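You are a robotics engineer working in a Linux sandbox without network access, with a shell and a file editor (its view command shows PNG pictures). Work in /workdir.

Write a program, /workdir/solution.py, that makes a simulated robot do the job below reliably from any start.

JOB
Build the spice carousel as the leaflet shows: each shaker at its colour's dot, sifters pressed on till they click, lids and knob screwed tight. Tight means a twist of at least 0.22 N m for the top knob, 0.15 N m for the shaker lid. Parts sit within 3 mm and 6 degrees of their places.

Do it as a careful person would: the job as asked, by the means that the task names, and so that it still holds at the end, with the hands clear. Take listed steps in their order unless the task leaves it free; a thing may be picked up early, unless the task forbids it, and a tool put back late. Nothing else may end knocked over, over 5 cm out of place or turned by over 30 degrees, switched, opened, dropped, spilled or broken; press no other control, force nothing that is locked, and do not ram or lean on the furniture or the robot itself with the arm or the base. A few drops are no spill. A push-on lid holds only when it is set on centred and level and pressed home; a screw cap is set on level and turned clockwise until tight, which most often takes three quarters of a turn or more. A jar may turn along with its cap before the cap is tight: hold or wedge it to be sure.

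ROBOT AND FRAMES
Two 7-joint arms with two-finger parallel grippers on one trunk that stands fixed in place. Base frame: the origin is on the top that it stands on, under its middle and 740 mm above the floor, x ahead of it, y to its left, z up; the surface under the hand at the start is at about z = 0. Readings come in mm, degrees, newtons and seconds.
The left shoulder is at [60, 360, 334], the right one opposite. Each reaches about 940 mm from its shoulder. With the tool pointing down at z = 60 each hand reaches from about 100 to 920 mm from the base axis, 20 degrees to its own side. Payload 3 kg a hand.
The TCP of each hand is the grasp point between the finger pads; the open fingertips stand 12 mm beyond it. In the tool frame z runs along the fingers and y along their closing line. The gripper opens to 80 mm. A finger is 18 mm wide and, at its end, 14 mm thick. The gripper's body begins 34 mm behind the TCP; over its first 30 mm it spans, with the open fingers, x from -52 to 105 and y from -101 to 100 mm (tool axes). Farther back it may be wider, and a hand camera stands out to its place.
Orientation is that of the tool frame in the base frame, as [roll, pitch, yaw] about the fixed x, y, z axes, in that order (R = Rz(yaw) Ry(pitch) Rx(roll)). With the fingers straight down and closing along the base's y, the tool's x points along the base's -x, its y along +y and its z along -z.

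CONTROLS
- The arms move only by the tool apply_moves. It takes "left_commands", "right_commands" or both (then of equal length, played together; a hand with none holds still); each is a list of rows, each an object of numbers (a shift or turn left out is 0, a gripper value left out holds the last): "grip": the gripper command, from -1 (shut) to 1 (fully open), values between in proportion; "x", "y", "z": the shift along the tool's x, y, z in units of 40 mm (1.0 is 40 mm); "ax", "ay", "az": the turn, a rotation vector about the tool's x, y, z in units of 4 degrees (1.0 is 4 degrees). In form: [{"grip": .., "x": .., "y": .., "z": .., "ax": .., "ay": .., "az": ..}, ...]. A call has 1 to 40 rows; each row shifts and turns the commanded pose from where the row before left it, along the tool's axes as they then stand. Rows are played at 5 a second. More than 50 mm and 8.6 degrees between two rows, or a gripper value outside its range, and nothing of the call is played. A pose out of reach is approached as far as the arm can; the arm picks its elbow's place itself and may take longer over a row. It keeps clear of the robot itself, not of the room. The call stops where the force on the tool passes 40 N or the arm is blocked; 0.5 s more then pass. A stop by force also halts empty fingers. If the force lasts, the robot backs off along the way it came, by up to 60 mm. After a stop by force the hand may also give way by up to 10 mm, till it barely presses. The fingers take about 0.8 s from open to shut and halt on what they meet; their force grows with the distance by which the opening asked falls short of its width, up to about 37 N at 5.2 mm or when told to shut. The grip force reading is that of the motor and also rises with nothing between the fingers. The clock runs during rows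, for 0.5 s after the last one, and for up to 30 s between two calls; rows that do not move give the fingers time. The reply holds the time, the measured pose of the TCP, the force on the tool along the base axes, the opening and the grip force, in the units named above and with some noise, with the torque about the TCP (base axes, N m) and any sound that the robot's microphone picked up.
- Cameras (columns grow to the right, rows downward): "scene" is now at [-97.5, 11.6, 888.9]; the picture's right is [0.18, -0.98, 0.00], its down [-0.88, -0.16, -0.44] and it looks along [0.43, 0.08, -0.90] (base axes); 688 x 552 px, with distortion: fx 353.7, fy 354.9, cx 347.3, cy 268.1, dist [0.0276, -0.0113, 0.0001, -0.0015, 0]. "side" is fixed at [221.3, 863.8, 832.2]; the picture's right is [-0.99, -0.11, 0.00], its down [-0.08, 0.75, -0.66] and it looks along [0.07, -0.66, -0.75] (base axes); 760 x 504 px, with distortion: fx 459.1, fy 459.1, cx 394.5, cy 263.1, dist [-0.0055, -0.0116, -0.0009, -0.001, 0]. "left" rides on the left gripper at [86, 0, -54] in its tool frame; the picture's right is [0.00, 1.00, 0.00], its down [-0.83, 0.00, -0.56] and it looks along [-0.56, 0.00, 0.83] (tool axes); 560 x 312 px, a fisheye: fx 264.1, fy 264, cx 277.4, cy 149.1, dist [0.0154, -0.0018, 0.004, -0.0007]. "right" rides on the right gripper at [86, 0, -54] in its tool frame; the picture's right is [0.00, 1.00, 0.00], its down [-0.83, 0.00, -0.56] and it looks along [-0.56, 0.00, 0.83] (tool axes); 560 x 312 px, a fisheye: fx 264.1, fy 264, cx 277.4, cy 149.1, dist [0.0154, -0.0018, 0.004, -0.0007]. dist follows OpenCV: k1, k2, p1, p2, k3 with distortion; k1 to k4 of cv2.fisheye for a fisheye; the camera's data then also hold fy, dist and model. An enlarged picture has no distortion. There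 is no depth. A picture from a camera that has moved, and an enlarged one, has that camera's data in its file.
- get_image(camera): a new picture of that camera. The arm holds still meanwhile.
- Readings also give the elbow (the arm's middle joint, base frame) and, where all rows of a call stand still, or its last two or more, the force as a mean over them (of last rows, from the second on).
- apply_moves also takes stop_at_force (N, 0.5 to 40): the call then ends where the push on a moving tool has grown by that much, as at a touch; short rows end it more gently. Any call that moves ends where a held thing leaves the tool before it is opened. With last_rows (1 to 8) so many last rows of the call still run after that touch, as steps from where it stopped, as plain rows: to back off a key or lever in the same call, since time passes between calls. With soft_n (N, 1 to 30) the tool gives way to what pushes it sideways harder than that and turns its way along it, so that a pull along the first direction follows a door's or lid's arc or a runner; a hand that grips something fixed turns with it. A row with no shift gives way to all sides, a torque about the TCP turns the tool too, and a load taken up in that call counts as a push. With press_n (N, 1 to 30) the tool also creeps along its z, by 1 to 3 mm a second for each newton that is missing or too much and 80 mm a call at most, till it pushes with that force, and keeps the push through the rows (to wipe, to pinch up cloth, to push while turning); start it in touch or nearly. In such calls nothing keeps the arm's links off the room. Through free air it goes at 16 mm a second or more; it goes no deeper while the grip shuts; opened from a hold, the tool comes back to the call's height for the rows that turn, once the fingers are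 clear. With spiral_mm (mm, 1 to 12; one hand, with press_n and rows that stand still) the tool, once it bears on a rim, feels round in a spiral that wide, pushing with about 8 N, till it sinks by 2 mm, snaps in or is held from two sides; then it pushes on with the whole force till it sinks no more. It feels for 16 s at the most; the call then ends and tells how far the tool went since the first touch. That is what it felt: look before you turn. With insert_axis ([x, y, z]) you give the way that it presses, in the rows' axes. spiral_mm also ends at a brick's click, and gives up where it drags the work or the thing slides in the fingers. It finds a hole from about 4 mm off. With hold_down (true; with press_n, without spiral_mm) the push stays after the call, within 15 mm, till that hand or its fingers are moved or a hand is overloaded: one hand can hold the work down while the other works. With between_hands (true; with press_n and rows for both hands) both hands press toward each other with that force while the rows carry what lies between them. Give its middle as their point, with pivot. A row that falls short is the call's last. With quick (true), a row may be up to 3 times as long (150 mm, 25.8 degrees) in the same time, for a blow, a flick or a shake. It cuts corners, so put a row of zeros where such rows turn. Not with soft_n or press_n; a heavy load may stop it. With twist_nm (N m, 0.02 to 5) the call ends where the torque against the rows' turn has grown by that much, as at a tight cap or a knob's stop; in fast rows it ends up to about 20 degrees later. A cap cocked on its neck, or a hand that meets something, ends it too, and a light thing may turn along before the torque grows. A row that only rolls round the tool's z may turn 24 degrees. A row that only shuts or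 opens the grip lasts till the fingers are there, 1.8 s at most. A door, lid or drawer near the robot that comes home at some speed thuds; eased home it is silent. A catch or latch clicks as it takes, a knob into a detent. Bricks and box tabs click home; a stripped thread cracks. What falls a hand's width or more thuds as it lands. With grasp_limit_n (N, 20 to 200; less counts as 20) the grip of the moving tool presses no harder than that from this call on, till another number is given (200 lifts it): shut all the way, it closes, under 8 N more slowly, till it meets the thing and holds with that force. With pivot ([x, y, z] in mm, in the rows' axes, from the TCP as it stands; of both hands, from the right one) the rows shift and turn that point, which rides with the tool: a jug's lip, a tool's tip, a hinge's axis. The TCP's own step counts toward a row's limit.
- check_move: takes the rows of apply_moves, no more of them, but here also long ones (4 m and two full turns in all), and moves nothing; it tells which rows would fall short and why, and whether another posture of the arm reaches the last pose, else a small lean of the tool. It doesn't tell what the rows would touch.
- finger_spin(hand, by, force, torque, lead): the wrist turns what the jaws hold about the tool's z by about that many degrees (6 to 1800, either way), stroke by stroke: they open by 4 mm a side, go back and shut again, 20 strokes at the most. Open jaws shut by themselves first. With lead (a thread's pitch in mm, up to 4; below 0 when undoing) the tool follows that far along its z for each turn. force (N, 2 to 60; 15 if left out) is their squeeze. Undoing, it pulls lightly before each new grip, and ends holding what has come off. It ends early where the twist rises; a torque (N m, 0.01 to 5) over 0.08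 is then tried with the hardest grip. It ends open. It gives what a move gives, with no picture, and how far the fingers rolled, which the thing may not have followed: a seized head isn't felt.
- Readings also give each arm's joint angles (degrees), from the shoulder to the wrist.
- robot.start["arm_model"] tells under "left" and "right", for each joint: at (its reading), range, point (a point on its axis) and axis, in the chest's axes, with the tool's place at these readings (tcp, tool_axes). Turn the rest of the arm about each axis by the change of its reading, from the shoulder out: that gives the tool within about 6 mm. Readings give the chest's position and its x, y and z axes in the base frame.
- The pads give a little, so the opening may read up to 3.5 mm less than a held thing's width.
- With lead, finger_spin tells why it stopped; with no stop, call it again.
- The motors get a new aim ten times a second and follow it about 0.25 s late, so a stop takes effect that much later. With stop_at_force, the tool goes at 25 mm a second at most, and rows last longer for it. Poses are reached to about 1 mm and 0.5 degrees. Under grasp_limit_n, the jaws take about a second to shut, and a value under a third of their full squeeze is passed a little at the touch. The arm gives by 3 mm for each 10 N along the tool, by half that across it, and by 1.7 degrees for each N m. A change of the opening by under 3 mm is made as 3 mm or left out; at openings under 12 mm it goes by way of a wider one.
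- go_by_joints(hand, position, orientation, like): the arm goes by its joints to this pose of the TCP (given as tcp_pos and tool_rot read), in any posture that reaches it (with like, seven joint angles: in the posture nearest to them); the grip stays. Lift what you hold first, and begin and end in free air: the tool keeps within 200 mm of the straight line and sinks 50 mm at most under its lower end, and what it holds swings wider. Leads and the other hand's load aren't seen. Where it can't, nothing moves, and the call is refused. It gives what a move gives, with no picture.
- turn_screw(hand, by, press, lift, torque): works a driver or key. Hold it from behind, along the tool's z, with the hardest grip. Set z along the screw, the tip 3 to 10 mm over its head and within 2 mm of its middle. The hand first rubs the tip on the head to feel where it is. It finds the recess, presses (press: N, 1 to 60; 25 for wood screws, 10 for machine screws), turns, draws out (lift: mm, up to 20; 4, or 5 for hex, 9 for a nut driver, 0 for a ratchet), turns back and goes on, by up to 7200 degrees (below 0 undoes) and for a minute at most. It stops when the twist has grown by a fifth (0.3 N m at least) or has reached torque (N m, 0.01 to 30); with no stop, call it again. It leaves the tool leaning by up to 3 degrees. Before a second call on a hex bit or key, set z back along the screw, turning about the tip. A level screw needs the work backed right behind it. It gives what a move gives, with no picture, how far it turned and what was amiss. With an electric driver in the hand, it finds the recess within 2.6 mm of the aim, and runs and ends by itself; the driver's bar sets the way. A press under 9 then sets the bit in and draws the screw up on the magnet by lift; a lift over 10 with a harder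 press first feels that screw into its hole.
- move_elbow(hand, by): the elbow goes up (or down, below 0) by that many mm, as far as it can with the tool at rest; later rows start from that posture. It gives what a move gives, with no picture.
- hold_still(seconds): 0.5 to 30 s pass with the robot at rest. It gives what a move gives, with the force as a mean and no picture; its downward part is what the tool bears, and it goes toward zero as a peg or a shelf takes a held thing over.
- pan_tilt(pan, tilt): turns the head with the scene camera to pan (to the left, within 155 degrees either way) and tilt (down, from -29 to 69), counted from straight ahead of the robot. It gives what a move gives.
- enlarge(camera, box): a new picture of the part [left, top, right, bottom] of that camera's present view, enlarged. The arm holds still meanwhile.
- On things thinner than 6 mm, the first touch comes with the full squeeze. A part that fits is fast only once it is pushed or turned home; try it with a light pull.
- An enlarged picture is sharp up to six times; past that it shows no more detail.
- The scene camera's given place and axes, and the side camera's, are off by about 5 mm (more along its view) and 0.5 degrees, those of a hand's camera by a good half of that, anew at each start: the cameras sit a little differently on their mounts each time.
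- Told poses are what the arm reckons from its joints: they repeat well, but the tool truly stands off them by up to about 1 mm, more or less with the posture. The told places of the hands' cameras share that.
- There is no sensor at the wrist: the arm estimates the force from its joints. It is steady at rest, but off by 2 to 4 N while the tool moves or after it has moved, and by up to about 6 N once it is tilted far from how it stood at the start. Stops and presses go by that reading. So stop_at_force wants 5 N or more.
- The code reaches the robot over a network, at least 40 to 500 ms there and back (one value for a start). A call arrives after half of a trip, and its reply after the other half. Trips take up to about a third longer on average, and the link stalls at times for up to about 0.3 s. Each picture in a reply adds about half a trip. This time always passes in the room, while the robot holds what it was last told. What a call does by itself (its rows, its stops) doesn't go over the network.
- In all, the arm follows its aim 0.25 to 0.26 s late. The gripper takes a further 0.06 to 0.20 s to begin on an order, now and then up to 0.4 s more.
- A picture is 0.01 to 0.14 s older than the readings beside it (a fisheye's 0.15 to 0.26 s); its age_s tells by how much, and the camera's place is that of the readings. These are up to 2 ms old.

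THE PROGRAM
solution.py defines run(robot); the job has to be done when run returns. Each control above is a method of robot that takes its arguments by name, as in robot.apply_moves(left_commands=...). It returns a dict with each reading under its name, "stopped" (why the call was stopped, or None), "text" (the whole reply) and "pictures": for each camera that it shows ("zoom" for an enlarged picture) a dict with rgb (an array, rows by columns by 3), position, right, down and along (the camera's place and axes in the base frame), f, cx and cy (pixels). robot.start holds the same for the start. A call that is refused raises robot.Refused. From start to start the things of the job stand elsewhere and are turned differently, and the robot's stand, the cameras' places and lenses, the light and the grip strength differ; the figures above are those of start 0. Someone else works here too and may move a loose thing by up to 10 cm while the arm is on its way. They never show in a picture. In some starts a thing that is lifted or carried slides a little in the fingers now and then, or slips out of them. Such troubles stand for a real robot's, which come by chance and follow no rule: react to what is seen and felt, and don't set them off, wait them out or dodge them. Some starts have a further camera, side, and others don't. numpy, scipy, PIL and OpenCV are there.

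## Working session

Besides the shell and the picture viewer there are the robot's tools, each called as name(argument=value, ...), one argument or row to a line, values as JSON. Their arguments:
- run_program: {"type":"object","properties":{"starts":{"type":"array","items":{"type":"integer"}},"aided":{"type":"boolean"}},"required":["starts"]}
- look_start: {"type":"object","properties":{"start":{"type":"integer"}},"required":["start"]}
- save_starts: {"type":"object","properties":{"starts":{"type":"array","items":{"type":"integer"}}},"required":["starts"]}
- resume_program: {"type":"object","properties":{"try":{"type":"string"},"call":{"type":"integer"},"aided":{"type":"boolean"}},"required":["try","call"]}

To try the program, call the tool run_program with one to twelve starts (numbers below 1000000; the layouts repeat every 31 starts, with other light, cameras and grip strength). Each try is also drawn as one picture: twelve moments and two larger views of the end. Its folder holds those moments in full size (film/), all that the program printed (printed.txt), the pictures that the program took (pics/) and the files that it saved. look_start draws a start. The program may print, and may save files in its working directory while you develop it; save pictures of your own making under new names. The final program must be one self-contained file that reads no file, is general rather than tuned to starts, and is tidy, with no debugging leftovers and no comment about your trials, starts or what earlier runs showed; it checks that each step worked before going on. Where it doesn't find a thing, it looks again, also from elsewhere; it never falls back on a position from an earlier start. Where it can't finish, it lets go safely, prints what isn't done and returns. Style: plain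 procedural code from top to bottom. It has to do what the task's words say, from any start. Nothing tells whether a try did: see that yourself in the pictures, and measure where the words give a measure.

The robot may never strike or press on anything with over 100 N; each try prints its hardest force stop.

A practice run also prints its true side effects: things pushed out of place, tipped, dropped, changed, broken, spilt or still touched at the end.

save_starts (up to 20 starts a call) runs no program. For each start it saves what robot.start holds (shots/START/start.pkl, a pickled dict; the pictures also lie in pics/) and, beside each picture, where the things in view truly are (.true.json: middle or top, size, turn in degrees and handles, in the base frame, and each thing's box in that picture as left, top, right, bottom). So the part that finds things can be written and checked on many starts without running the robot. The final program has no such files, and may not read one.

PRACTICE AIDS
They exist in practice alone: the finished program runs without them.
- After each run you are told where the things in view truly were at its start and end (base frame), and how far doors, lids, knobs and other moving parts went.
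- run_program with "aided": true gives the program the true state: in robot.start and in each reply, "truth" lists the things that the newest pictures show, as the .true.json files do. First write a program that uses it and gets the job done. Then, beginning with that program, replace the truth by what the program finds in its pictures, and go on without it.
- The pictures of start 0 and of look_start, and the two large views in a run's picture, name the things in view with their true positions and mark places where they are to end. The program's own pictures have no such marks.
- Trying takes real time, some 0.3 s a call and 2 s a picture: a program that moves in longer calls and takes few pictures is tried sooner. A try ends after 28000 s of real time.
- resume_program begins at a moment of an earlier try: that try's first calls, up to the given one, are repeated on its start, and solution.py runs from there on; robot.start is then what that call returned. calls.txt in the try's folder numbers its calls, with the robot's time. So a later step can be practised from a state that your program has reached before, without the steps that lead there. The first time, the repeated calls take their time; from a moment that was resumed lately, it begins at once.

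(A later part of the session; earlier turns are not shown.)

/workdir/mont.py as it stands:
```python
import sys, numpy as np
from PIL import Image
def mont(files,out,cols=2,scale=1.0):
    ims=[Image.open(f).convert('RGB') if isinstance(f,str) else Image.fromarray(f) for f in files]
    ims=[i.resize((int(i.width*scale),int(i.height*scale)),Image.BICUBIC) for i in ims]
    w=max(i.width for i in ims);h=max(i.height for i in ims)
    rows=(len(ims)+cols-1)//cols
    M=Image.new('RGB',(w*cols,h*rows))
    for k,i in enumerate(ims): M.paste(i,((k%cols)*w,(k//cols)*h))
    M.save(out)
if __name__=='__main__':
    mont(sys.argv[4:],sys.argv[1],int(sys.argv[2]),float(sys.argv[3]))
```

```bash
cd /workdir; cat src/p2_vision.py src/p3_robot.py src/p4_find.py
```

```text
# ---------------------------------------------------------------- measuring in pictures

def project(picture, points):
    seen = carry(inverse(picture['camera']), points)
    return seen[..., :2] / np.maximum(seen[..., 2:], 1.0) * picture['f'] + picture['centre']


def sample(image, pixels):
    """The image's values at these pixels; zero outside."""
    flat = pixels.reshape(-1, 2).astype(np.float32)
    count = len(flat)
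    flat = np.resize(flat, (count // 1000 + 1, 1000, 2))
    values = cv2.remap(image, flat, None, cv2.INTER_LINEAR)
    return values.reshape(flat.shape[0] * 1000, -1)[:count].reshape(pixels.shape[:-1] + image.shape[2:])


def inside(picture, pixels, border=3):
    size = np.array(picture['rgb'].shape[1::-1])
    return np.all((pixels > border) & (pixels < size - 1 - border), axis=-1)


def edge_field(rgb):
    """Edge strength with its direction as a doubled angle, so that either contrast counts alike."""
    smooth = cv2.GaussianBlur(np.sqrt(rgb.astype(np.float32) + 4), (0, 0), 1.0)
    across, down = cv2.Sobel(smooth, -1, 1, 0) / 8, cv2.Sobel(smooth, -1, 0, 1) / 8
    field = np.dstack([(across ** 2 - down ** 2).sum(2), (2 * across * down).sum(2)])
    return field / (np.sqrt(length(field))[..., None] + 1e-6)


def levelled(field):
    """The field with strong and faint edges brought near to each other."""
    return field / (length(field)[..., None] + 0.15)


def doubled(normals):
    return np.stack([normals[..., 0] ** 2 - normals[..., 1] ** 2, 2 * normals[..., 0] * normals[..., 1]], -1)


def visible(picture, points, solids):
    """Which points lie in the picture with nothing between them and the camera."""
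    way = picture['camera'][:3, 3] - points
    reach = np.minimum(1.2 * 1.19 ** np.arange(29), length(way)[:, None] - 30)
    along = points[:, None] + unit(way)[:, None] * reach[..., None]
    return inside(picture, project(picture, points)) & (distance(along, solids).min(1) > -0.45)


def part_edges(kind, eye):
    """Points and tangents of a part's edges as seen from the eye, all in its own frame."""
    pieces = []
    for radius, height in RIMS[kind]:
        points, tangents = outline(0, radius, int(np.clip(4 * radius, 12, 120)))
        pieces.append((points + [0, 0, height], tangents))
    for half, radius, bottom, top in BODY[kind]:
        if top - bottom > 11 and kind != 'rack':
            for side in (-1, 1):
                corner = half * np.sign(towards(bearing(eye) + side * 90))
                way = eye[:2] - corner[:2]
                graze = bearing(way) + side * np.degrees(np.arccos(radius / max(length(way), radius)))
                heights = np.linspace(bottom + 2, top - 2, int(min(top - bottom, 60) / 1.5))[:, None]
                if length(way) > 1.5 * radius:
                    pieces.append((corner + radius * towards(graze) + heights * [0, 0, 1], 0 * heights + [0, 0, 1]))
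    if kind == 'shaker':
        for height in (1.0, 58):
            points, tangents = outline(15.5, 6.5, 16)
            pieces.append((points + [0, 0, height], tangents))
        for height in (38, 48.7):
            points, tangents = outline(14, 8, 16)
            pieces.append((points[16:] + [0, 0, height], tangents[16:]))
    if kind == 'rack':
        for pocket in range(5):
            for (points, tangents), radius in ((outline(18.2, 5, 14), POCKET_RADIUS), (outline(0, 6.3, 12), DOT_RADIUS)):
                place = turn(z=72 * pocket) @ shift(radius, 0, 30)
                pieces.append((carry(place, points), tangents @ place[:3, :3].T))
    return np.vstack([piece[0] for piece in pieces]), np.vstack([piece[1] for piece in pieces])


def edges_in_view(picture, kind, pose, others=()):
    points, tangents = part_edges(kind, carry(inverse(pose), picture['camera'][:3, 3]))
    shown = visible(picture, carry(pose, points), part_solids(kind, pose) + picture['hand'] + list(others))
    return points[shown], tangents[shown]


def image_edges(picture, pose, points, tangents):
    """Pixels and image normals of edge points."""
    pixels = project(picture, carry(pose, points))
    along = unit(project(picture, carry(pose, points + 0.05 * tangents)) - pixels)
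    return pixels, along[:, ::-1] * [1, -1]


def agreement(picture, pose, edges):
    """From 0 to 1: how much of the edges shows where the pose has it."""
    if len(edges[0]) < 12:
        return 0.0
    pixels, normals = image_edges(picture, pose, *edges)
    field = sample(levelled(picture['field']), pixels)
    return float(np.mean(np.sum(field * doubled(normals), -1)))


def coarse_match(picture, edges, poses, axes, reach):
    """The best of the poses, each slid up to reach along the two axes, and its worth."""
    centre = carry(poses[0], edges[0].mean(0))
    scale = picture['f'] / length(centre - picture['camera'][:3, 3])
    step = max(reach / 14, 1.5 / scale)
    blurred = cv2.GaussianBlur(levelled(picture['field']), (0, 0), 0.5 * step * scale)
    steps = np.arange(-np.ceil(reach / step), np.ceil(reach / step) + 1) * step
    slides = np.array([pair for pair in itertools.product(steps, steps) if length(pair) <= reach + step]) @ axes
    points, tangents = (values[::len(values) // 250 + 1] for values in edges)
    best = (-1, poses[0])
    for pose in poses:
        normals = image_edges(picture, pose, points, tangents)[1]
        pixels = project(picture, carry(pose, points) + slides[:, None])
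        worth = np.sum(sample(blurred, pixels) * doubled(normals), -1).mean(1)
        if worth.max() > best[0]:
            best = (worth.max(), shift(*slides[worth.argmax()]) @ pose)
    return best[1], step


def nudged(pose, middle, change):
    """The pose shifted by the first three values and turned about the middle by the last three."""
    return shift(*(middle + change[:3])) @ turn(*change[3:]) @ shift(*-middle) @ pose


def refine(views, pose, freedom, start=1.0):
    """Draws the pose onto the edges of (picture, edges) pairs.

    Each row of freedom is a shift and turn by which the pose may plausibly be wrong;
    start is how far from their places the edges are first looked for.
    """
    middle = carry(pose, np.vstack([edges[0] for _, edges in views]).mean(0))
    freedom = np.array(freedom, float)
    amount = np.zeros(len(freedom))
    taps = np.linspace(-2.5, 2.5, 21)
    for width in np.r_[np.geomspace(start, 0.12, 9), 0.12, 0.12, 0.12]:
        normal_matrix, pull = np.eye(len(amount)), -amount
        for picture, edges in views:
            now = nudged(pose, middle, amount @ freedom)
            pixels, normals = image_edges(picture, now, *edges)
            slopes = np.stack([np.sum((project(picture, carry(nudged(now, middle, 0.01 * row), edges[0])) - pixels)
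                                      * normals, -1) / 0.01 for row in freedom], 1)
            spread = max(1.3, width * picture['f'] / length(middle - picture['camera'][:3, 3]))
            field = sample(picture['field'], pixels[:, None] + spread * taps[:, None] * normals[:, None])
            strength = np.maximum(2 * np.sum(field * doubled(normals)[:, None], -1) - length(field), 0)
            weights = strength ** 2 * np.exp(-taps ** 2 / 2)
            offsets = spread * (weights @ taps) / (weights.sum(1) + 1e-9)
            trust = weights.max(1) / (weights.max(1) + 0.12 ** 2) / (2 * spread) ** 2
            normal_matrix = normal_matrix + slopes.T @ (trust[:, None] * slopes)
            pull = pull + slopes.T @ (trust * offsets) * 1.4
        amount = amount + np.linalg.solve(normal_matrix, pull)
    return nudged(pose, middle, amount @ freedom)


def standing_freedom(kind, height=1.0):
    """The ways in which an upright part may be off."""
    rows = [[10, 0, 0, 0, 0, 0], [0, 10, 0, 0, 0, 0], [0, 0, height, 0, 0, 0]]
    return rows + [[0, 0, 0, 0, 0, 10]] if kind in ('shaker', 'rack') else rows


def match_standing(picture, kind, guess, reach, swing=0, others=()):
    """An upright part's pose within reach and swing of the guess, and how well it agrees."""
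    pose, edges = guess, edges_in_view(picture, kind, guess, others)
    for _ in range(3):
        if len(edges[0]) < 12:
            return guess, 0.0
        turns = np.linspace(-swing, swing, 2 * int(swing / max(reach / 8, 1.5) + 0.99) + 1)
        poses = [pose @ turn(z=angle) for angle in turns]
        pose, step = coarse_match(picture, edges, poses, np.eye(3)[:2], reach)
        edges = edges_in_view(picture, kind, pose, others)
        if reach < 6:
            break
        reach, swing = 2 * step, min(swing, 6)
    if len(edges[0]) < 12:
        return guess, 0.0
    pose = refine([(picture, edges)], pose, standing_freedom(kind), max(step, 0.5))
    return pose, agreement(picture, pose, edges)


# ---------------------------------------------------------------- talking to the robot

def call(control, **arguments):
    reply = getattr(bot['robot'], control)(**arguments)
    bot.update(reply)
    return reply


def tool(hand):
    return pose_of(bot[hand + '_tcp_pos'], bot[hand + '_tool_rot'])


def gap_of(hand):
    return bot[hand + '_finger_gap']


def joints_of(hand):
    return np.array(bot[hand + '_joint angles'])


def set_up(robot):
    for store in (bot, hands, things, room):
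        store.clear()
    bot.update(robot.start, robot=robot)
    chest = np.array(bot['chest position'], float)
    for hand in HANDS:
        model = bot['arm_model'][hand]
        flange = shift(*(chest + model['tcp']))
        flange[:3, :3] = Rotation.from_matrix(np.transpose(model['tool_axes'])).as_matrix()
        hands[hand] = dict(at=np.array(model['at']), limits=np.array(model['range']), flange=flange,
                           points=chest + model['point'], axes=unit(np.array(model['axis'])),
                           shoulder=chest + model['point'][0], lens=robot.start['pictures'][hand],
                           mount=np.zeros(6), aim=tool(hand), load=None)


def forward(hand, joints):
    """The tool's pose at these joint angles, and a point and the axis of each joint."""
    arm = hands[hand]
    turns = Rotation.from_rotvec(arm['axes'] * (joints - arm['at'])[:, None], degrees=True).as_matrix()
    pose, points, axes = np.eye(4), np.zeros((7, 3)), np.zeros((7, 3))
    for index in range(7):
        points[index] = carry(pose, arm['points'][index])
        axes[index] = pose[:3, :3] @ arm['axes'][index]
        pose[:3, :3] = pose[:3, :3] @ turns[index]
        pose[:3, 3] = points[index] - pose[:3, :3] @ arm['points'][index]
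    return pose @ arm['flange'], points, axes


def posture(hand, pose, near=None):
    """Joint angles for a pose with the elbow up, and the degrees left to the nearest joint limit."""
    arm = hands[hand]
    if near is None:
        swing = bearing(pose[:3, 3] - arm['shoulder'])
        roll = np.sign(arm['axes'][6, 2]) * wrap(heading_of(pose) - swing - 180)
        near = [np.sign(arm['axes'][0, 2]) * swing, 10, 0, 120, 0, 50, roll]
    joints, free = np.array(near, float), [0, 1, 3, 4, 5, 6]
    for _ in range(30):
        now, points, axes = forward(hand, joints)
        error = np.r_[pose[:3, 3] - now[:3, 3], 300 * cv2.Rodrigues(pose[:3, :3] @ now[:3, :3].T)[0].ravel()]
        if length(error) < 0.5:
            middle = arm['limits'][6].mean()
            joints[6] = middle + wrap(joints[6] - middle)
            spare = np.minimum(joints - arm['limits'][:, 0], arm['limits'][:, 1] - joints)
            return joints, min(spare.min(), (joints[3] - 40) / 2)
        slopes = np.r_[np.cross(axes, now[:3, 3] - points).T, 300 * axes.T][:, free]
        step = np.degrees(np.linalg.solve(slopes.T @ slopes + 100 * np.eye(6), slopes.T @ error))
        joints[free] += step * min(1, 25 / np.abs(step).max())
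    return joints, -90.0


def blend(start, goal, share):
    pose = start @ turn(*share * rotation_vector(inverse(start) @ goal))
    pose[:3, 3] += share * (goal[:3, 3] - start[:3, 3])
    return pose


def rows_through(start, poses, stride):
    rows = []
    for goal in poses:
        step = inverse(start) @ goal
        count = int(max(length(step[:3, 3]) / stride, length(rotation_vector(step)) / 8.3)) + 1
        stations = [blend(start, goal, index / count) for index in range(count + 1)]
        for before, after in zip(stations, stations[1:]):
            step = inverse(before) @ after
            values = np.r_[step[:3, 3] / 40, rotation_vector(step) / 4]
            rows.append(dict(zip(('x', 'y', 'z', 'ax', 'ay', 'az'), values.tolist())))
        start = goal
    return rows


def move(hand, poses, gap=None, stride=48, rest=0, **options):
    """Leads the tool through the poses and rests for some rows; tells why it stopped, or None."""
    state = hands[hand]
    rows = rows_through(state['aim'], poses, stride) + [{'z': 0.0} for _ in range(rest)]
    if gap is not None:
        rows = rows or [{}]
        rows[0]['grip'] = float(np.clip(gap / 40 - 1, -1, 1))
    for first in range(0, len(rows), 40):
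        if call('apply_moves', **{hand + '_commands': rows[first:first + 40]}, **options)['stopped']:
            break
    meant, now = poses[-1] if poses else state['aim'], tool(hand)
    off = inverse(meant) @ now
    settled = length(off[:3, 3]) < 0.9 and length(rotation_vector(off)) < 0.3 and not bot['stopped']
    state['aim'] = blend(meant, now, 0.35) if settled else now
    return bot['stopped']


def picture_from(shot, camera, solids):
    return dict(rgb=shot['rgb'], camera=camera, f=shot['f'], centre=np.array([shot['cx'], shot['cy']]),
                field=edge_field(shot['rgb']), hand=solids)


def told_camera(shot):
    camera = shift(*shot['position'])
    camera[:3, :3] = Rotation.from_matrix(np.c_[shot['right'], shot['down'], shot['along']]).as_matrix()
    return camera


def mounted_camera(pose, told, mount):
    """A hand camera's true pose, from the tool's pose, the told axes and the mount's error."""
    axes = inverse(pose) @ told
    axes[:3, 3] = 0
    return pose @ shift(*(CAMERA_PLACE + mount[:3])) @ turn(*mount[3:]) @ axes


def snap(hand, point, radius):
    """An enlarged picture from a hand's camera of what lies within the radius of a point."""
    pose, lens = tool(hand), hands[hand]['lens']
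    seen = carry(inverse(pose @ pose_of(CAMERA_PLACE, CAMERA_TURN)), point)
    size = np.array(lens['rgb'].shape[1::-1])
    middle = [lens['cx'], lens['cy']] + lens['f'] * np.arctan2(length(seen[:2]), seen[2]) * unit(seen[:2])
    half = np.clip(lens['f'] * np.arcsin(min(radius / length(seen), 0.95)), 46, size[0] / 2)
    low = np.clip(middle - half, 0, np.maximum(size - 2 * half, 0))
    box = np.r_[low, np.minimum(low + 2 * half, size)].astype(int).tolist()
    shot = call('enlarge', camera=hand, box=box)['pictures']['zoom']
    told = told_camera(shot)
    picture = picture_from(shot, mounted_camera(pose, told, hands[hand]['mount']), hand_solids(pose, gap_of(hand)))
    return dict(picture, tool=pose, told=told)


def scene_snap(point, radius):
    """An enlarged picture from the head of what lies within the radius of a point."""
    lens = bot['robot'].start['pictures']['scene']
    seen = carry(inverse(told_camera(lens)), point)
    size = np.array(lens['rgb'].shape[1::-1])
    middle = [lens['cx'], lens['cy']] + lens['f'] * seen[:2] / seen[2]
    half = np.minimum(lens['f'] * radius / seen[2] * size / size[1], size / 2)
    low = np.clip(middle - half, 0, size - 2 * half)
    shot = call('enlarge', camera='scene', box=np.r_[low, low + 2 * half].astype(int).tolist())['pictures']['zoom']
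    return picture_from(shot, told_camera(shot), [])


# ---------------------------------------------------------------- finding things

def plan_view(picture, height, step=1.0):
    """The picture redrawn on a level plane: colours, what is in view, and each cell's place."""
    x, y = np.meshgrid(np.arange(*TABLE_X, 20.0), np.arange(*TABLE_Y, 20.0), indexing='ij')
    shown = inside(picture, project(picture, np.dstack([x, y, 0 * x + height])))
    if not shown.any():
        shown[0, 0] = True
    x, y = np.meshgrid(np.arange(x[shown].min() - 20, x[shown].max() + 20, step),
                       np.arange(y[shown].min() - 20, y[shown].max() + 20, step), indexing='ij')
    places = np.dstack([x, y, 0 * x + height])
    pixels = project(picture, places).astype(np.float32)
    scale = picture['f'] / max(picture['camera'][2, 3] - height, 50)
    smooth = cv2.GaussianBlur(picture['rgb'], (0, 0), max(0.3, 0.35 * scale * step))
    colours = cv2.remap(smooth, pixels, None, cv2.INTER_LINEAR, borderMode=cv2.BORDER_REPLICATE)
    return colours, inside(picture, pixels), places


def round_edges(view, radius):
    """Places in a plan view round which an edge runs at this radius."""
    field, shown, places = view
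    span = np.arange(-int(radius + 4), int(radius + 4) + 1)
    offsets = np.dstack(np.meshgrid(span, span)).astype(np.float32)
    band = np.exp(-((length(offsets) - radius) / (1 + radius / 70)) ** 2 / 2)
    kernel = doubled(unit(offsets)) * (band / band.sum())[..., None]
    worth = sum(cv2.filter2D(field[..., part] * shown, -1, kernel[..., part], borderType=cv2.BORDER_CONSTANT)
                for part in (0, 1))
    peaks = (worth == cv2.dilate(worth, np.ones((15, 15)))) & (worth > 0.27)
    return places[peaks][np.argsort(-worth[peaks])[:12]]


def colours_at(picture, points):
    pixels = project(picture, points)
    return sample(picture['rgb'], pixels)[inside(picture, pixels)].astype(float) + 2


def colour_round(picture, pose, radii, height):
    """The median colour on circles round a part's axis."""
    points = np.vstack([outline(0, radius, 24)[0] + [0, 0, height] for radius in radii])
    colours = colours_at(picture, carry(pose, points))
    return np.median(colours, 0) if len(colours) else np.ones(3)


def tint(colours):
    """Red against green and green against blue, as logarithms."""
    return -np.diff(np.log(colours), axis=-1)


def table_colour(picture):
    """The commonest colour on the bluish side of what lies where the table is."""
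    colours, shown, _ = plan_view(picture, 0, 6.0)
    colours = colours[shown].astype(float) + 2
    colours = colours[colours.max(1) > 35]
    if len(colours) < 20:
        return np.full(3, 128.0)
    warmth = tint(colours).sum(1)
    return np.median(colours[warmth <= np.percentile(warmth, 25)], 0)


def like_table(colours, table):
    brightness = np.log(colours.mean(-1) / table.mean())
    return (length(tint(colours) - tint(table)) < 0.1) & (brightness > -1.0) & (brightness < 0.45)
```

```bash
cd /workdir; cat dev/explib.py dev/off.py dev/build.py dev/p; cat /tmp/t4.py
```

```text
import pickle
from PIL import Image
np.set_printoptions(precision=2, suppress=True, linewidth=170)
def brief(h, tag=''):
    extra = {k: v for k, v in bot.items() if 'sound' in k or 'heard' in k}
    print(tag, 't', bot['time_s'], bot[h+'_tcp_pos'], bot[h+'_tool_rot'], 'F', bot[h+'_wrist_force'], 'M', bot[h+'_moment'], 'gap', gap_of(h), bot[h+'_grasp_force'], 'stop', (bot['stopped'] or '')[:90])
    std = ('time_s', 'left_', 'right_', 'chest', 'head', 'left joints', 'right joints', 'stopped in')
    rest = [l for l in bot['text'].splitlines() if not l.startswith(std)]
    if rest: print('     TEXT', rest)
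COUNT = [0]
def keep(pic, name, items=()):
    COUNT[0] += 1
    im = pic['rgb'].copy()
    for kind, pose in items:
        pts = edges_in_view(pic, kind, pose)[0]
        for u in project(pic, carry(pose, pts)):
            cv2.circle(im, (int(u[0] * 16), int(u[1] * 16)), 14, (0, 255, 0), -1, cv2.LINE_AA, 4)
    Image.fromarray(im).save('e%02d_%s.jpg' % (COUNT[0], name), quality=90)
    pickle.dump(dict({k: v for k, v in pic.items() if k != 'field'}, items=items), open('e%02d_%s.pkl' % (COUNT[0], name), 'wb'))
def polar_path(h, goal, z):
    a = hands[h]['aim']; sh = hands[h]['shoulder']
    def cfg(P):
        d = P[:3, 3] - sh; az = bearing(d); j7 = posture(h, P)[0][6]
        rel = wrap(heading_of(P) - az - 180); s = np.sign(hands[h]['axes'][6, 2])
        rel += 360 * round((s * j7 - rel) / 360)
        return np.array([length(d[:2]), az, max(z, P[2, 3]), rel, lean_of(P)])
    c0, c1 = cfg(a), cfg(goal)
    n = int(max(abs(c1[0]-c0[0]) / 45, abs(c1[1]-c0[1]) * max(c0[0], c1[0]) / 57 / 45, abs(c1[3]+c1[1]-c0[3]-c0[1]) / 8, abs(c1[4]-c0[4]) / 8)) + 1
    out = []
    for k in range(n + 1):
        c = c0 + (c1 - c0) * k / n
        p = sh + c[0] * towards(c[1]); p[2] = c[2]
        out.append(hand_pose(p, c[1] + 180 + c[3], c[4]))
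    return out + [goal]
def goto(h, goal, z=0, **kw):
    q, spare = posture(h, goal)
    if spare < 3: print('   !! spare', spare, q)
    kw.setdefault('rest', 2)
    r = move(h, polar_path(h, goal, z), **kw)
    err = length(tool(h)[:3, 3] - goal[:3, 3])
    if r or err > 1.5: brief(h, '   !! goto err %.1f' % err)
def locate(h, kind, guess, reach=12, swing=0, name=None, rad=None, z=None):
    top = BODY[kind][-1][3]
    rad = rad or max(BODY[kind][0][0] + BODY[kind][0][1], top / 2) * 1.15 + reach
    pic = snap(h, carry(guess, [0, 0, top / 2 if z is None else z]), rad)
    pose, ag = match_standing(pic, kind, guess, reach, swing)
    print('  locate', h, kind, pose[:3, 3], round(bearing(pose[:3, 0]), 1), 'agree %.2f' % ag)
    keep(pic, name or kind, [(kind, pose)])
    return pose, pic
def calibrate(h, kind, guess, heading):
    views = []
    top = BODY[kind][-1][3]
    for dh, lean, dz, dx in ((0, 0, 150, 0), (0, 0, 60, 20), (-50, -15, 90, -20), (-100, 0, 60, 0), (-100, -15, 150, -30), (50, 0, 120, 30)):
        P = hand_pose(guess[:3, 3] + [0, 0, top + dz] + dx * towards(heading + dh + 90.), heading + dh, lean)
        goto(h, P)
        pose, pic = locate(h, kind, guess, 6, name='cal')
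        views.append((pic, pose))
    def residual(x):
        out = [x[:3] / 3, x[3:6] / 0.5, [x[8] / 1.0]]
        for pic, pose in views:
            seen = carry(inverse(pic['camera']), carry(pose, [0, 0, top]))
            cam = mounted_camera(pic['tool'], pic['told'], x[:6])
            d = carry(inverse(cam), x[6:9] + [0, 0, top]) - seen
            along = d @ unit(seen)
            out += [(d - along * unit(seen)) / 0.12, [along / 1.0]]
        return np.concatenate(out)
    fit = least_squares(residual, np.r_[np.zeros(6), guess[:3, 3]])
    print('calib', h, fit.x, 'res', fit.fun[7:])
    hands[h]['mount'] = fit.x[:6]
    return shift(*fit.x[6:9])
def in_hand(h, kind, grip, name='held'):
    T = tool(h); pose = T @ grip; top = BODY[kind][-1][3]
    pic = snap(h, carry(pose, [0, 0, top / 2]), max(BODY[kind][0][0] + BODY[kind][0][1], top / 2) * 1.15 + 6)
    edges = edges_in_view(pic, kind, pose)
    free = [np.r_[3 * T[:3, 0], 0, 0, 0], np.r_[0.3 * T[:3, 1], 0, 0, 0], np.r_[2 * T[:3, 2], 0, 0, 0], np.r_[0, 0, 0, 3 * T[:3, 1]]]
    if kind == 'rack': free.append([0, 0, 0, 0, 0, 3]); free.append(np.r_[0, 0, 0, 1 * T[:3, 0]])
    new = refine([(pic, edges)], pose, free, 1.0)
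    d = inverse(T) @ new
    print('  in hand', kind, 'shift(tool)', d[:3, 3] - grip[:3, 3], 'turn', rotation_vector(d @ inverse(grip)), 'agree %.2f' % agreement(pic, new, edges), 'was %.2f' % agreement(pic, pose, edges))
    keep(pic, name + kind, [(kind, new)])
    return d
def pick(h, kind, guess, heading, lean, zgrip, width, travel=200, lift=15):
    goto(h, hand_pose(guess[:3, 3] + [0, 0, max(BODY[kind][-1][3], zgrip) + 60], heading, lean), z=travel, gap=min(80, width + 20))
    pose, _ = locate(h, kind, guess, 8, {'shaker': 45, 'rack': 36}.get(kind, 0))
    if kind == 'shaker': heading += wrap(bearing(pose[:3, 0]) - heading, 90)
    G = hand_pose(pose[:3, 3] + [0, 0, zgrip], heading, lean)
    move(h, [shift(z=20) @ G, G], rest=1); brief(h, 'at grip')
    move(h, [], gap=0); brief(h, 'shut')
    grip = inverse(tool(h)) @ pose; grip[1, 3] = 0
    move(h, [shift(z=lift) @ hands[h]['aim']], rest=2); brief(h, 'lifted')
    return in_hand(h, kind, grip)
def scene(name, box=(150, 100, 450, 340)):
    Image.fromarray(call('enlarge', camera='scene', box=list(box))['pictures']['zoom']['rgb']).save('s_%s.jpg' % name)
def raw(h, rows, **kw):
    r = call('apply_moves', **{h + '_commands': rows}, **kw); hands[h]['aim'] = tool(h); return r
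def resume(robot, start):
    s0 = pickle.load(open('/workdir/shots/%d/start.pkl' % start, 'rb'))
    for k in ('arm_model', 'pictures'): robot.start[k] = s0[k]
    set_up(robot)
# offline helpers: loads the src parts as one namespace
import glob, pickle, sys, time, json
import numpy as np
np.set_printoptions(precision=2, suppress=True, linewidth=170)
for _f in sorted(glob.glob('/workdir/src/p*.py')):
    exec(compile(open(_f).read(), _f, 'exec'))
sys.path.insert(0, '/workdir')
from mont import mont
def oldpic(f, d=np.zeros(6), gap=80):
    p = pickle.load(open(f, 'rb')) if isinstance(f, str) else f
    R = np.c_[p['right'], p['down'], p['along']]; u, _, vt = np.linalg.svd(R)
    C = np.eye(4); C[:3, :3] = u @ vt; C[:3, 3] = p['position']
    C = C @ shift(*d[:3]) @ turn(*d[3:])
    hand = []
    if 'tcp' in p:
        T = np.eye(4); T[:3, 3], T[:3, :3] = p['tcp']; hand = hand_solids(T, gap)
    return dict(rgb=p['rgb'], camera=C, f=p['f'], centre=np.array([p['cx'], p['cy']]), field=edge_field(p['rgb']), hand=hand)
def overlay(pic, items, scale=1.0):
    im = cv2.resize(pic['rgb'], None, fx=scale, fy=scale, interpolation=cv2.INTER_CUBIC)
    for kind, pose in items:
        pts = edges_in_view(pic, kind, pose)[0]
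        for u in (project(pic, carry(pose, pts)) + 0.5) * scale - 0.5:
            cv2.circle(im, (int(u[0] * 16), int(u[1] * 16)), 14, (0, 255, 0), -1, cv2.LINE_AA, 4)
    return im
def startpic(s, cam='scene'):
    p = pickle.load(open('/workdir/shots/%d/start.pkl' % s, 'rb'))['pictures'].get(cam)
    if p is None: return None
    K = np.array([[p['f'], 0, p['cx']], [0, p['fy'], p['cy']], [0, 0, 1]]); K2 = K.copy(); K2[1, 1] = p['f']
    rgb = cv2.undistort(p['rgb'], K, np.array(p['dist']), None, K2)
    return picture_from(dict(p, rgb=rgb), told_camera(p), [])
def topview(pic, z=0, x=(-50, 900), y=(-750, 900), res=2.5):
    X, Y = np.meshgrid(np.arange(x[1], x[0], -res), np.arange(y[1], y[0], -res), indexing='ij')
    return sample(pic['rgb'], project(pic, np.dstack([X, Y, 0 * X + z])))
def truth_of(s):
    seen = {}
    for f in glob.glob(f'/workdir/shots/{s}/pics/*.true.json'):
        for t in json.load(open(f))['things']: seen[(t['name'], tuple(t['centre']))] = t
    short = {'carousel foot': 'foot', 'glide ring': 'ring', 'jar rack': 'rack', 'handle sleeve': 'sleeve', 'top knob': 'knob', 'shaker lid': 'lid', 'sifter': 'sifter'}
    return [(short.get(n, 'shaker'), n.split()[0], np.array(c[:2]), t['yaw']) for (n, c), t in seen.items()]
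def survey_of(s):
    d = pickle.load(open(sorted(glob.glob('/workdir/runs/*_start%d/survey.pkl' % s))[-1], 'rb'))
    for p in d['pics']: p['field'] = edge_field(p['rgb'])
    return d
#!/usr/bin/env python3
"""build.py [extra files...]: concatenates src/p*.py (+ extras) into solution.py"""
import glob, sys
parts = sorted(glob.glob('/workdir/src/p*.py')) + sys.argv[1:]
text = ''.join(open(f).read() for f in parts).rstrip('\n') + '\n'
compile(text, 'solution.py', 'exec')
open('/workdir/solution.py', 'w').write(text)
print(len(text.splitlines()), 'lines')
#!/bin/bash
# prints the newest run's printed.txt
d=$(ls -d /workdir/runs/* | tail -1); echo $d; cut -c1-${1:-220} $d/printed.txt
exec(open('/workdir/dev/off.py').read())
rows=[]
for s in (0,2,3,5,8,13):
    d=survey_of(s); tr=truth_of(s); t0=time.time()
    for i,pic in enumerate(d['pics'][1:]):
        table=table_colour(pic)
        for kind in BODY:
            r,z=RIMS[kind][0]
            col,shown,places=plan_view(pic,z)
            for p in round_edges((levelled(edge_field(col)),shown,places),r):
                g=shift(p[0],p[1])
                near=min(tr,key=lambda t:length(t[2]-p[:2])); dist=length(near[2]-p[:2])
                ok=near[0]==kind and dist<22
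                top=BODY[kind][-1][3]
                R=BODY[kind][0][0]+BODY[kind][0][1]
                sur=colours_at(pic,carry(g,outline(0,R*1.15+10,36)[0]))
                fr=like_table(sur,table).mean() if len(sur) else 0
                if fr<0.15 and not ok: continue
                pose,ag=match_standing(pic,kind,g,4,{'shaker':45,'rack':36}.get(kind,0))
                c1=colour_round(pic,pose,[0.8*r,0.85*r] ,z+.5); c0=colour_round(pic,pose,[0.5,1],z+.5)
                rows.append((kind,ok,s,i,pose[:2,3],ag,fr,c1.mean()/table.mean(),c0.mean()/table.mean(),tint(c1)-tint(table),near[1] if dist<40 else '-',dist))
    print(s,time.time()-t0)
pickle.dump(rows,open('/tmp/rows.pkl','wb'))
for kind in BODY:
    good=[r for r in rows if r[0]==kind and r[1]]; bad=[r for r in rows if r[0]==kind and not r[1] and r[5]>0.4]
    if good:
        A=np.array([[r[5],r[6],r[7],r[8],*r[9],r[11]] for r in good]); print(kind,len(good),'min',A.min(0),'med',np.median(A,0),'max',A.max(0))
    by={}
    for r in bad: by.setdefault(r[10],[]).append([r[5],r[6],r[7],r[8],*r[9]])
    for k,v in by.items(): print('     false on',k,len(v),np.min(v,0),np.max(v,0))
```

View /workdir/start0/pics/000_scene.png

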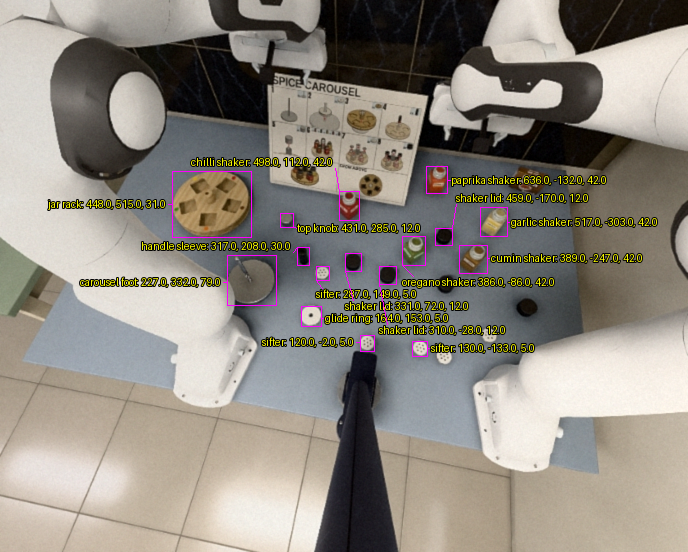

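```bash
cd /workdir; cat dev/exp2.py dev/exp3.py dev/exp4.py dev/exp5.py; ls v | head -80; ls runs/004_start0 runs/013_start6 | head -80
```

```text
def run(robot):
    resume(robot, 6)
    h = 'left'
    move(h, [], gap=44); brief(h, 'open')
    z = 163.0
    for k in range(8):
        goal = hand_pose((344.7, 182.0, z), 250)
        d = wrap(heading_of(tool(h)) - 250) % 360
        if k: raw(h, [{'az': -(360 - d) / 4 / 12}] * 12)
        else: raw(h, [{'az': -220 / 4 / 10}] * 10)
        move(h, [goal], rest=2); brief(h, 'there'); print(bot[h + '_joint angles'])
        move(h, [], gap=0); brief(h, 'shut')
        raw(h, [{'az': 5.0, 'z': 1.25 * 20 / 360 / 40}] * 13, twist_nm=0.3); brief(h, 'turn %d' % k); print(bot[h + '_joint angles'])
        z -= 0.9
        if bot['stopped']: break
        move(h, [], gap=44)
    raw(h, [{'z': 0}] * 6, press_n=25); brief(h, 'press')
    for k in range(16):
        raw(h, [{'az': 0.5}, {'z': 0}, {'z': 0}], press_n=25); brief(h, 'inch %d' % k)
def run(robot):
    resume(robot, 6)
    move('left', [shift(z=80) @ tool('left')])
    goto('left', hand_pose((330, 650, 300), 200), z=300)
    h = 'right'
    goto(h, hand_pose((300, -100, 230), 200), z=300)
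    sif = calibrate(h, 'sifter', shift(244, -66), 230)
    c = np.array([344, 189, 0.])
    goto(h, hand_pose(c + 66 * towards(-110.) + [0, 0, 230], -110, 12), z=240)
    rack, _ = locate(h, 'rack', shift(344, 189, 23.3), 8, 36)
    a = bearing(rack[:3, 0]); a = -110 + wrap(a + 110, 72)
    pocket = shift(*rack[:3, 3]) @ turn(z=a) @ shift(POCKET_RADIUS, 0, POCKET_FLOOR)
    print('pocket', pocket[:3, 3], a)
    def over(target, z, grip): return shift(*target[:2, 3], z) @ turn(z=a - heading_of(inverse(grip))) @ inverse(grip)
    grip = pick(h, 'shaker', shift(419, -44) @ turn(z=152), 242, 12, 56, 44, travel=200)
    goto(h, over(pocket, 125, grip), z=200); brief(h, 'over')
    rack2, _ = locate(h, 'rack', rack, 4, 3)
    move(h, [over(pocket, 58, grip)], rest=2); brief(h, 'near')
    rack2, _ = locate(h, 'rack', rack, 4, 3)
    grip = in_hand(h, 'shaker', grip)
    move(h, [over(pocket, 24, grip)], stop_at_force=7); brief(h, 'down'); print('bottom', (tool(h) @ grip)[:3, 3])
    jar = upright(tool(h) @ grip)
    move(h, [], gap=54); brief(h, 'open')
    move(h, [shift(z=70) @ hands[h]['aim']], rest=2)
    jar, _ = locate(h, 'shaker', jar, 4, 3)
    grip = pick(h, 'sifter', sif, 230, 12, 14.5, 36, travel=200)
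    goto(h, over(jar, 150, grip), z=190); brief(h, 'over')
    jar, _ = locate(h, 'shaker', jar, 4, 3)
    move(h, [over(jar, jar[2, 3] + 88, grip)], rest=2); brief(h, 'near')
    grip = in_hand(h, 'sifter', grip)
    move(h, [over(jar, jar[2, 3] + 65, grip)], stop_at_force=6); brief(h, 'touch'); print('bottom rel', (tool(h) @ grip)[:3, 3] - jar[:3, 3])
    for k in range(10):
        move(h, [shift(z=-1.5 * (k + 1)) @ (T0 if k else (T0 := tool(h)))]) if not k else raw(h, rows_through(np.eye(4), [shift(*(-1.5 * tool(h)[2, :3]))], 40))
        brief(h, 'push %d' % k); print('   bottom rel', (tool(h) @ grip)[:3, 3] - jar[:3, 3])
        if bot[h + '_wrist_force'][2] > 26: break
    grip = in_hand(h, 'sifter', grip)
    move(h, [shift(z=6) @ tool(h)], gap=50); brief(h, 'open')
    move(h, [shift(z=50) @ tool(h)], rest=2)
    locate(h, 'sifter', jar @ shift(z=75.5), 4)
    jar, _ = locate(h, 'shaker', jar, 4, 3)
    grip = pick(h, 'lid', shift(334, -86), 230, 12, 22, 44, travel=200)
    goto(h, over(jar, 150, grip), z=190); brief(h, 'over')
    jar, _ = locate(h, 'shaker', jar, 4, 3)
    move(h, [over(jar, jar[2, 3] + 88, grip)], rest=2); brief(h, 'near')
    move(h, [over(jar, jar[2, 3] + 60, grip)], stop_at_force=6); brief(h, 'touch'); print('bottom rel', (tool(h) @ grip)[:3, 3] - jar[:3, 3])
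    print('jar', jar.tolist(), 'grip', grip.tolist(), 'mount', hands[h]['mount'].tolist(), 'a', a)
    scene('end')
def run(robot):
    resume(robot, 6)
    h = 'right'
    hands[h]['mount'] = np.array([-2.2712, 1.0864, 4.1422, -0.138, 0.3527, -0.3948])
    c = np.array([304.9, 135.3, 0]); a = -126.0
    def arc(start, angle, sink=0.0):
        n = int(abs(angle) / 8.2) + 1
        return [shift(z=-sink * k / n) @ spun(start, c, angle * k / n) for k in range(1, n + 1)]
    z = 116.5
    for k in range(8):
        move(h, [], gap=54); 
        move(h, arc(tool(h), wrap(a + 45 - heading_of(tool(h)))) + [hand_pose([c[0], c[1], z], a + 45, 12)], rest=2)
        pic = snap(h, [c[0], c[1], 95], 45)
        lid, ag = match_standing(pic, 'lid', shift(c[0], c[1], z - 22), 3)
        jar, ag2 = match_standing(pic, 'shaker', shift(c[0], c[1], 28.5) @ turn(z=141), 3, 6, part_solids('lid', lid))
        keep(pic, 'lid', [('lid', lid), ('shaker', jar)])
        print('   lid', lid[:3, 3], '%.2f' % ag, 'jar', jar[:3, 3], round(bearing(jar[:3, 0]), 1), '%.2f' % ag2)
        z = lid[2, 3] + 22
        move(h, [], gap=0)
        move(h, arc(shift(z=-0.5) @ hands[h]['aim'], -90, 0.6), twist_nm=0.35); brief(h, 'stroke %d' % k)
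        if bot['stopped']: break
    move(h, [], gap=54); 
    move(h, arc(tool(h), wrap(a + 45 - heading_of(tool(h)))), rest=2); move(h, [], gap=0)
    for k in range(30):
        raw(h, rows_through(tool(h), [spun(tool(h), c, -2)], 40) + [{'z': 0}] * 2); brief(h, 'inch')
        if bot[h + '_moment'][2] > 1.3 or bot['stopped']: break
def run(robot):
    set_up(robot)
    for h, P in (('left', hand_pose((290, 700, 400), 240)), ('right', hand_pose((430, -330, 400), 180))):
        goto(h, P, z=400); print(h, joints_of(h))
    pics = [scene_snap((450, 130, 0), 640)]
    for x in (190, 520):
        for y in (-380, -50, 280, 610):
            pics.append(scene_snap((x, y, 0), 230))
    for h, pts in (('left', [(400, 760), (300, 500)]), ('right', [(480, -400), (250, -400)])):
        for p in pts: pics.append(snap(h, (p[0], p[1], 0), 260))
    pickle.dump(dict(pics=[{k: v for k, v in p.items() if k != 'field'} for p in pics], bot={k: v for k, v in bot.items() if k not in ('robot', 'pictures')}), open('survey.pkl', 'wb'))
a.png
b.png
g0.png
g1.png
g2.png
g3.png
runs/004_start0:
c0_s.pkl
c0_s.png
c0_w.pkl
c0_w.png
c1_s.pkl
c1_s.png
c1_w.pkl
c1_w.png
c2_s.pkl
c2_s.png
c2_w.pkl
c2_w.png
c3_s.pkl
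c3_s.png
c3_w.pkl
c3_w.png
c4_s.pkl
c4_s.png
c4_w.pkl
c4_w.png
c5_s.pkl
c5_s.png
c5_w.pkl
c5_w.png
c6_s.pkl
c6_s.png
c6_w.pkl
c6_w.png
c7_s.pkl
c7_s.png
c7_w.pkl
c7_w.png
c8_s.pkl
c8_s.png
c8_w.pkl
c8_w.png
c9_s.pkl
c9_s.png
c9_w.pkl
c9_w.png
calls.txt
film
film.png
g0.pkl
g0.png
g1.pkl
g1.png
g2.pkl
g2.png
g3.pkl
g3.png
o_foot.pkl
o_foot.png
o_jar.pkl
o_jar.png
o_jar2.pkl
o_jar2.png
o_knob.pkl
o_knob.png
o_lid.pkl
o_lid.png
o_ring.pkl
o_ring.png
o_sleeve.pkl
o_sleeve.png
o_tip.pkl
o_tip.png
pics
printed.txt
r0.pkl
r0.png
r1.pkl
r1.png
r2.pkl
r2.png
r2_h.pkl
r2_h.png
solution.py
```

```bash
cd /workdir; cat shots/0/pics/*scene.true.json | head -c 2500; echo; cat mont.py; ls runs/013_start6; cat runs/013_start6/*.txt | tail -30 | cut -c1-250
```

```text
{"time_s": 0.0, "things": [{"name": "carousel foot", "centre": [227.0, 332.0, 79.0], "size": [128.0, 128.0, 157.0], "yaw": 83.0, "tilt": 0, "foot_top_z": [0.0, 157.0], "box": [227, 255, 276, 305]}, {"name": "glide ring", "centre": [164.0, 153.0, 5.0], "size": [52.0, 49.0, 9.0], "yaw": 142.0, "tilt": 0, "foot_top_z": [0.0, 9.0], "box": [301, 306, 321, 326]}, {"name": "jar rack", "centre": [448.0, 515.0, 31.0], "size": [216.0, 216.0, 62.0], "yaw": -6.0, "tilt": 0, "foot_top_z": [0.0, 62.0], "box": [172, 171, 251, 237]}, {"name": "handle sleeve", "centre": [317.0, 208.0, 30.0], "size": [26.0, 25.0, 60.0], "yaw": -165.0, "tilt": 0, "foot_top_z": [0.0, 60.0], "box": [297, 247, 309, 265]}, {"name": "cumin shaker", "centre": [389.0, -247.0, 42.0], "size": [44.0, 44.0, 83.0], "yaw": -124.0, "tilt": 0, "foot_top_z": [0.0, 83.0], "box": [459, 245, 487, 273]}, {"name": "chilli shaker", "centre": [498.0, 112.0, 42.0], "size": [44.0, 44.0, 83.0], "yaw": -37.0, "tilt": 0, "foot_top_z": [0.0, 83.0], "box": [339, 191, 359, 220]}, {"name":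 "garlic shaker", "centre": [517.0, -303.0, 42.0], "size": [44.0, 44.0, 83.0], "yaw": -119.0, "tilt": 0, "foot_top_z": [0.0, 83.0], "box": [480, 207, 507, 236]}, {"name": "oregano shaker", "centre": [386.0, -86.0, 42.0], "size": [44.0, 44.0, 83.0], "yaw": 131.0, "tilt": 0, "foot_top_z": [0.0, 83.0], "box": [402, 236, 425, 265]}, {"name": "paprika shaker", "centre": [636.0, -132.0, 42.0], "size": [44.0, 44.0, 83.0], "yaw": -167.0, "tilt": 0, "foot_top_z": [0.0, 83.0], "box": [426, 166, 447, 193]}, {"name": "top knob", "centre": [431.0, 285.0, 12.0], "size": [34.0, 34.0, 24.0], "yaw": -143.0, "tilt": 0, "foot_top_z": [0.0, 24.0], "box": [280, 213, 293, 227]}, {"name": "sifter", "centre": [287.0, 149.0, 5.0], "size": [36.0, 36.0, 10.0], "yaw": 104.0, "tilt": 0, "foot_top_z": [0.0, 10.0], "box": [316, 266, 329, 280]}, {"name": "shaker lid", "centre": [331.0, 72.0, 12.0], "size": [44.0, 44.0, 24.0], "yaw": 147.0, "tilt": 0, "foot_top_z": [0.0, 25.0], "box": [345, 253, 361, 271]}, {"name": "sifter", "centre": [120.0, -2.0, 5.0], "size": [36.0, 36.0, 10.0], "yaw": -167.0, "tilt": 0, "foot_top_z": [0.0, 10.0], "box": [360, 335, 374, 351]}, {"name": "shaker lid", "centre": [310.0, -28.0, 12.0], "size": [44.0, 44.0, 24.0], "yaw": -169.0, "tilt": 0, "foot_top_z": [0.0, 25.0], "box": [379, 266, 396, 284]}, {"name": "sifter", "centre": [130.0, -133.0, 5.0], "size": [36.0, 36.0, 10.0], "yaw": -99.0, "tilt": 0, "foot_top_z": [0.0, 10.0], "box": [412, 34
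import sys, numpy as np
from PIL import Image
def mont(files,out,cols=2,scale=1.0):
    ims=[Image.open(f).convert('RGB') if isinstance(f,str) else Image.fromarray(f) for f in files]
    ims=[i.resize((int(i.width*scale),int(i.height*scale)),Image.BICUBIC) for i in ims]
    w=max(i.width for i in ims);h=max(i.height for i in ims)
    rows=(len(ims)+cols-1)//cols
    M=Image.new('RGB',(w*cols,h*rows))
    for k,i in enumerate(ims): M.paste(i,((k%cols)*w,(k//cols)*h))
    M.save(out)
if __name__=='__main__':
    mont(sys.argv[4:],sys.argv[1],int(sys.argv[2]),float(sys.argv[3]))
calls.txt
e01_lid.jpg
e01_lid.pkl
e02_lid.jpg
e02_lid.pkl
film
film.png
pics
printed.txt
solution.py
inch t 525.3 [305.1, 135.3, 115.9] [-179.8, 11.6, -82.9] F [-2.7, -0.3, -2.0] M [-0.03, -0.23, -0.03] gap 42.9 32.2 stop 
inch t 526.8 [305.1, 135.4, 115.9] [-179.9, 11.5, -84.4] F [-2.5, -1.5, -1.1] M [0.0, -0.18, 0.45] gap 42.9 32.7 stop 
inch t 528.3 [305.0, 135.9, 116.0] [179.9, 11.4, -86.1] F [-3.4, -0.8, -2.3] M [0.09, -0.19, 0.46] gap 42.9 32.5 stop 
inch t 529.7 [305.1, 135.5, 116.1] [179.7, 11.9, -88.5] F [-2.8, 0.1, -1.8] M [-0.14, -0.08, 0.42] gap 42.5 32.4 stop 
inch t 531.2 [305.0, 135.0, 115.9] [180.0, 11.5, -90.6] F [-3.8, -2.2, -0.4] M [-0.02, 0.04, 0.43] gap 42.5 30.8 stop 
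inch t 532.7 [304.8, 135.4, 116.0] [179.9, 11.5, -92.0] F [-3.3, -0.9, -0.8] M [-0.03, -0.05, 0.61] gap 42.1 31.1 stop 
inch t 534.2 [304.5, 135.4, 116.0] [179.9, 11.5, -93.8] F [-4.0, -1.8, -1.0] M [0.05, 0.05, 0.64] gap 42.1 31.0 stop 
inch t 535.7 [304.1, 135.7, 116.0] [179.9, 11.6, -96.0] F [-3.4, -0.2, -1.7] M [0.01, 0.03, 0.7] gap 42.1 30.5 stop 
inch t 537.2 [304.0, 136.5, 116.1] [179.7, 11.7, -97.7] F [-4.0, 2.2, -2.0] M [0.22, 0.11, 0.68] gap 42.1 30.2 stop 
inch t 538.7 [303.6, 136.7, 116.2] [179.7, 12.1, -99.9] F [-4.8, 3.1, -2.4] M [0.13, 0.07, 0.6] gap 42.1 30.2 stop 
inch t 540.1 [303.3, 137.1, 116.4] [179.9, 11.9, -101.7] F [-4.9, 3.3, -1.9] M [0.1, 0.21, 0.79] gap 42.1 29.9 stop 
inch t 541.6 [303.6, 137.5, 116.3] [179.5, 11.8, -103.7] F [-4.8, 4.3, -1.9] M [0.29, 0.15, 0.83] gap 42.1 30.3 stop 
inch t 543.1 [303.8, 138.0, 116.4] [179.7, 11.7, -106.0] F [-3.5, 3.7, -2.5] M [0.25, 0.2, 0.78] gap 42.1 29.9 stop 
inch t 544.7 [303.9, 137.9, 116.5] [179.6, 12.3, -107.7] F [-3.8, 5.4, -1.4] M [0.21, 0.28, 0.85] gap 42.1 30.5 stop 
inch t 546.1 [304.2, 138.4, 116.8] [179.3, 12.1, -109.8] F [-4.0, 4.5, -0.1] M [0.01, 0.22, 0.81] gap 42.1 30.3 stop 
inch t 547.6 [304.1, 138.2, 116.9] [179.5, 12.2, -111.7] F [-3.5, 5.0, -1.7] M [0.25, 0.3, 0.79] gap 42.1 30.7 stop 
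inch t 549.1 [304.4, 138.1, 117.0] [179.5, 12.0, -113.9] F [-4.9, 4.2, -0.3] M [0.23, 0.0, 0.75] gap 42.1 31.5 stop 
inch t 550.7 [304.4, 137.7, 117.3] [179.8, 11.8, -115.9] F [-5.9, 2.8, -0.7] M [-0.04, 0.16, 0.74] gap 42.5 31.8 stop 
inch t 552.1 [304.1, 137.5, 117.2] [179.7, 12.1, -117.9] F [-5.8, 1.8, 0.3] M [-0.01, 0.15, 0.6] gap 42.5 32.0 stop 
inch t 553.6 [304.1, 137.6, 117.3] [179.7, 12.1, -119.8] F [-7.3, 2.1, 0.2] M [0.15, 0.19, 0.69] gap 42.5 32.5 stop 
inch t 555.1 [304.1, 137.6, 117.5] [179.8, 11.7, -121.9] F [-6.7, 1.4, -0.9] M [0.2, 0.45, 0.67] gap 42.9 32.6 stop 
inch t 556.6 [304.4, 138.0, 117.6] [179.6, 12.1, -123.9] F [-5.7, 1.8, -0.6] M [0.09, 0.36, 0.57] gap 42.9 32.4 stop 
inch t 558.1 [304.2, 137.9, 117.7] [179.7, 11.8, -125.9] F [-5.5, 1.4, 0.2] M [0.0, 0.42, 0.59] gap 42.9 33.1 stop 
inch t 559.6 [304.5, 138.1, 117.8] [179.4, 11.7, -128.0] F [-7.7, 3.3, -0.9] M [0.2, 0.27, 0.54] gap 42.9 32.4 stop 
inch t 561.1 [304.8, 138.1, 117.7] [179.5, 11.7, -130.3] F [-7.6, 1.5, -0.9] M [0.28, 0.25, 0.59] gap 42.9 32.8 stop 
inch t 562.6 [304.7, 138.1, 117.8] [179.5, 11.6, -132.1] F [-7.5, 2.0, -0.8] M [0.16, 0.1, 0.52] gap 42.9 32.9 stop 
inch t 564.1 [304.4, 137.9, 117.8] [179.4, 11.7, -133.9] F [-8.5, 3.1, -0.3] M [0.21, 0.31, 0.56] gap 42.5 32.2 stop 
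inch t 565.6 [304.7, 138.0, 118.1] [179.3, 11.8, -136.1] F [-8.7, 1.5, 1.1] M [0.21, 0.09, 0.64] gap 42.5 31.7 stop 
inch t 567.1 [304.3, 137.9, 118.3] [179.4, 12.0, -138.1] F [-7.8, 2.4, -0.2] M [0.23, 0.24, 0.71] gap 42.5 31.3 stop 
inch t 568.6 [304.7, 138.2, 118.3] [179.5, 12.2, -139.6] F [-7.3, 3.0, -0.5] M [0.3, 0.18, 0.89] gap 42.5 31.4 stop 
```

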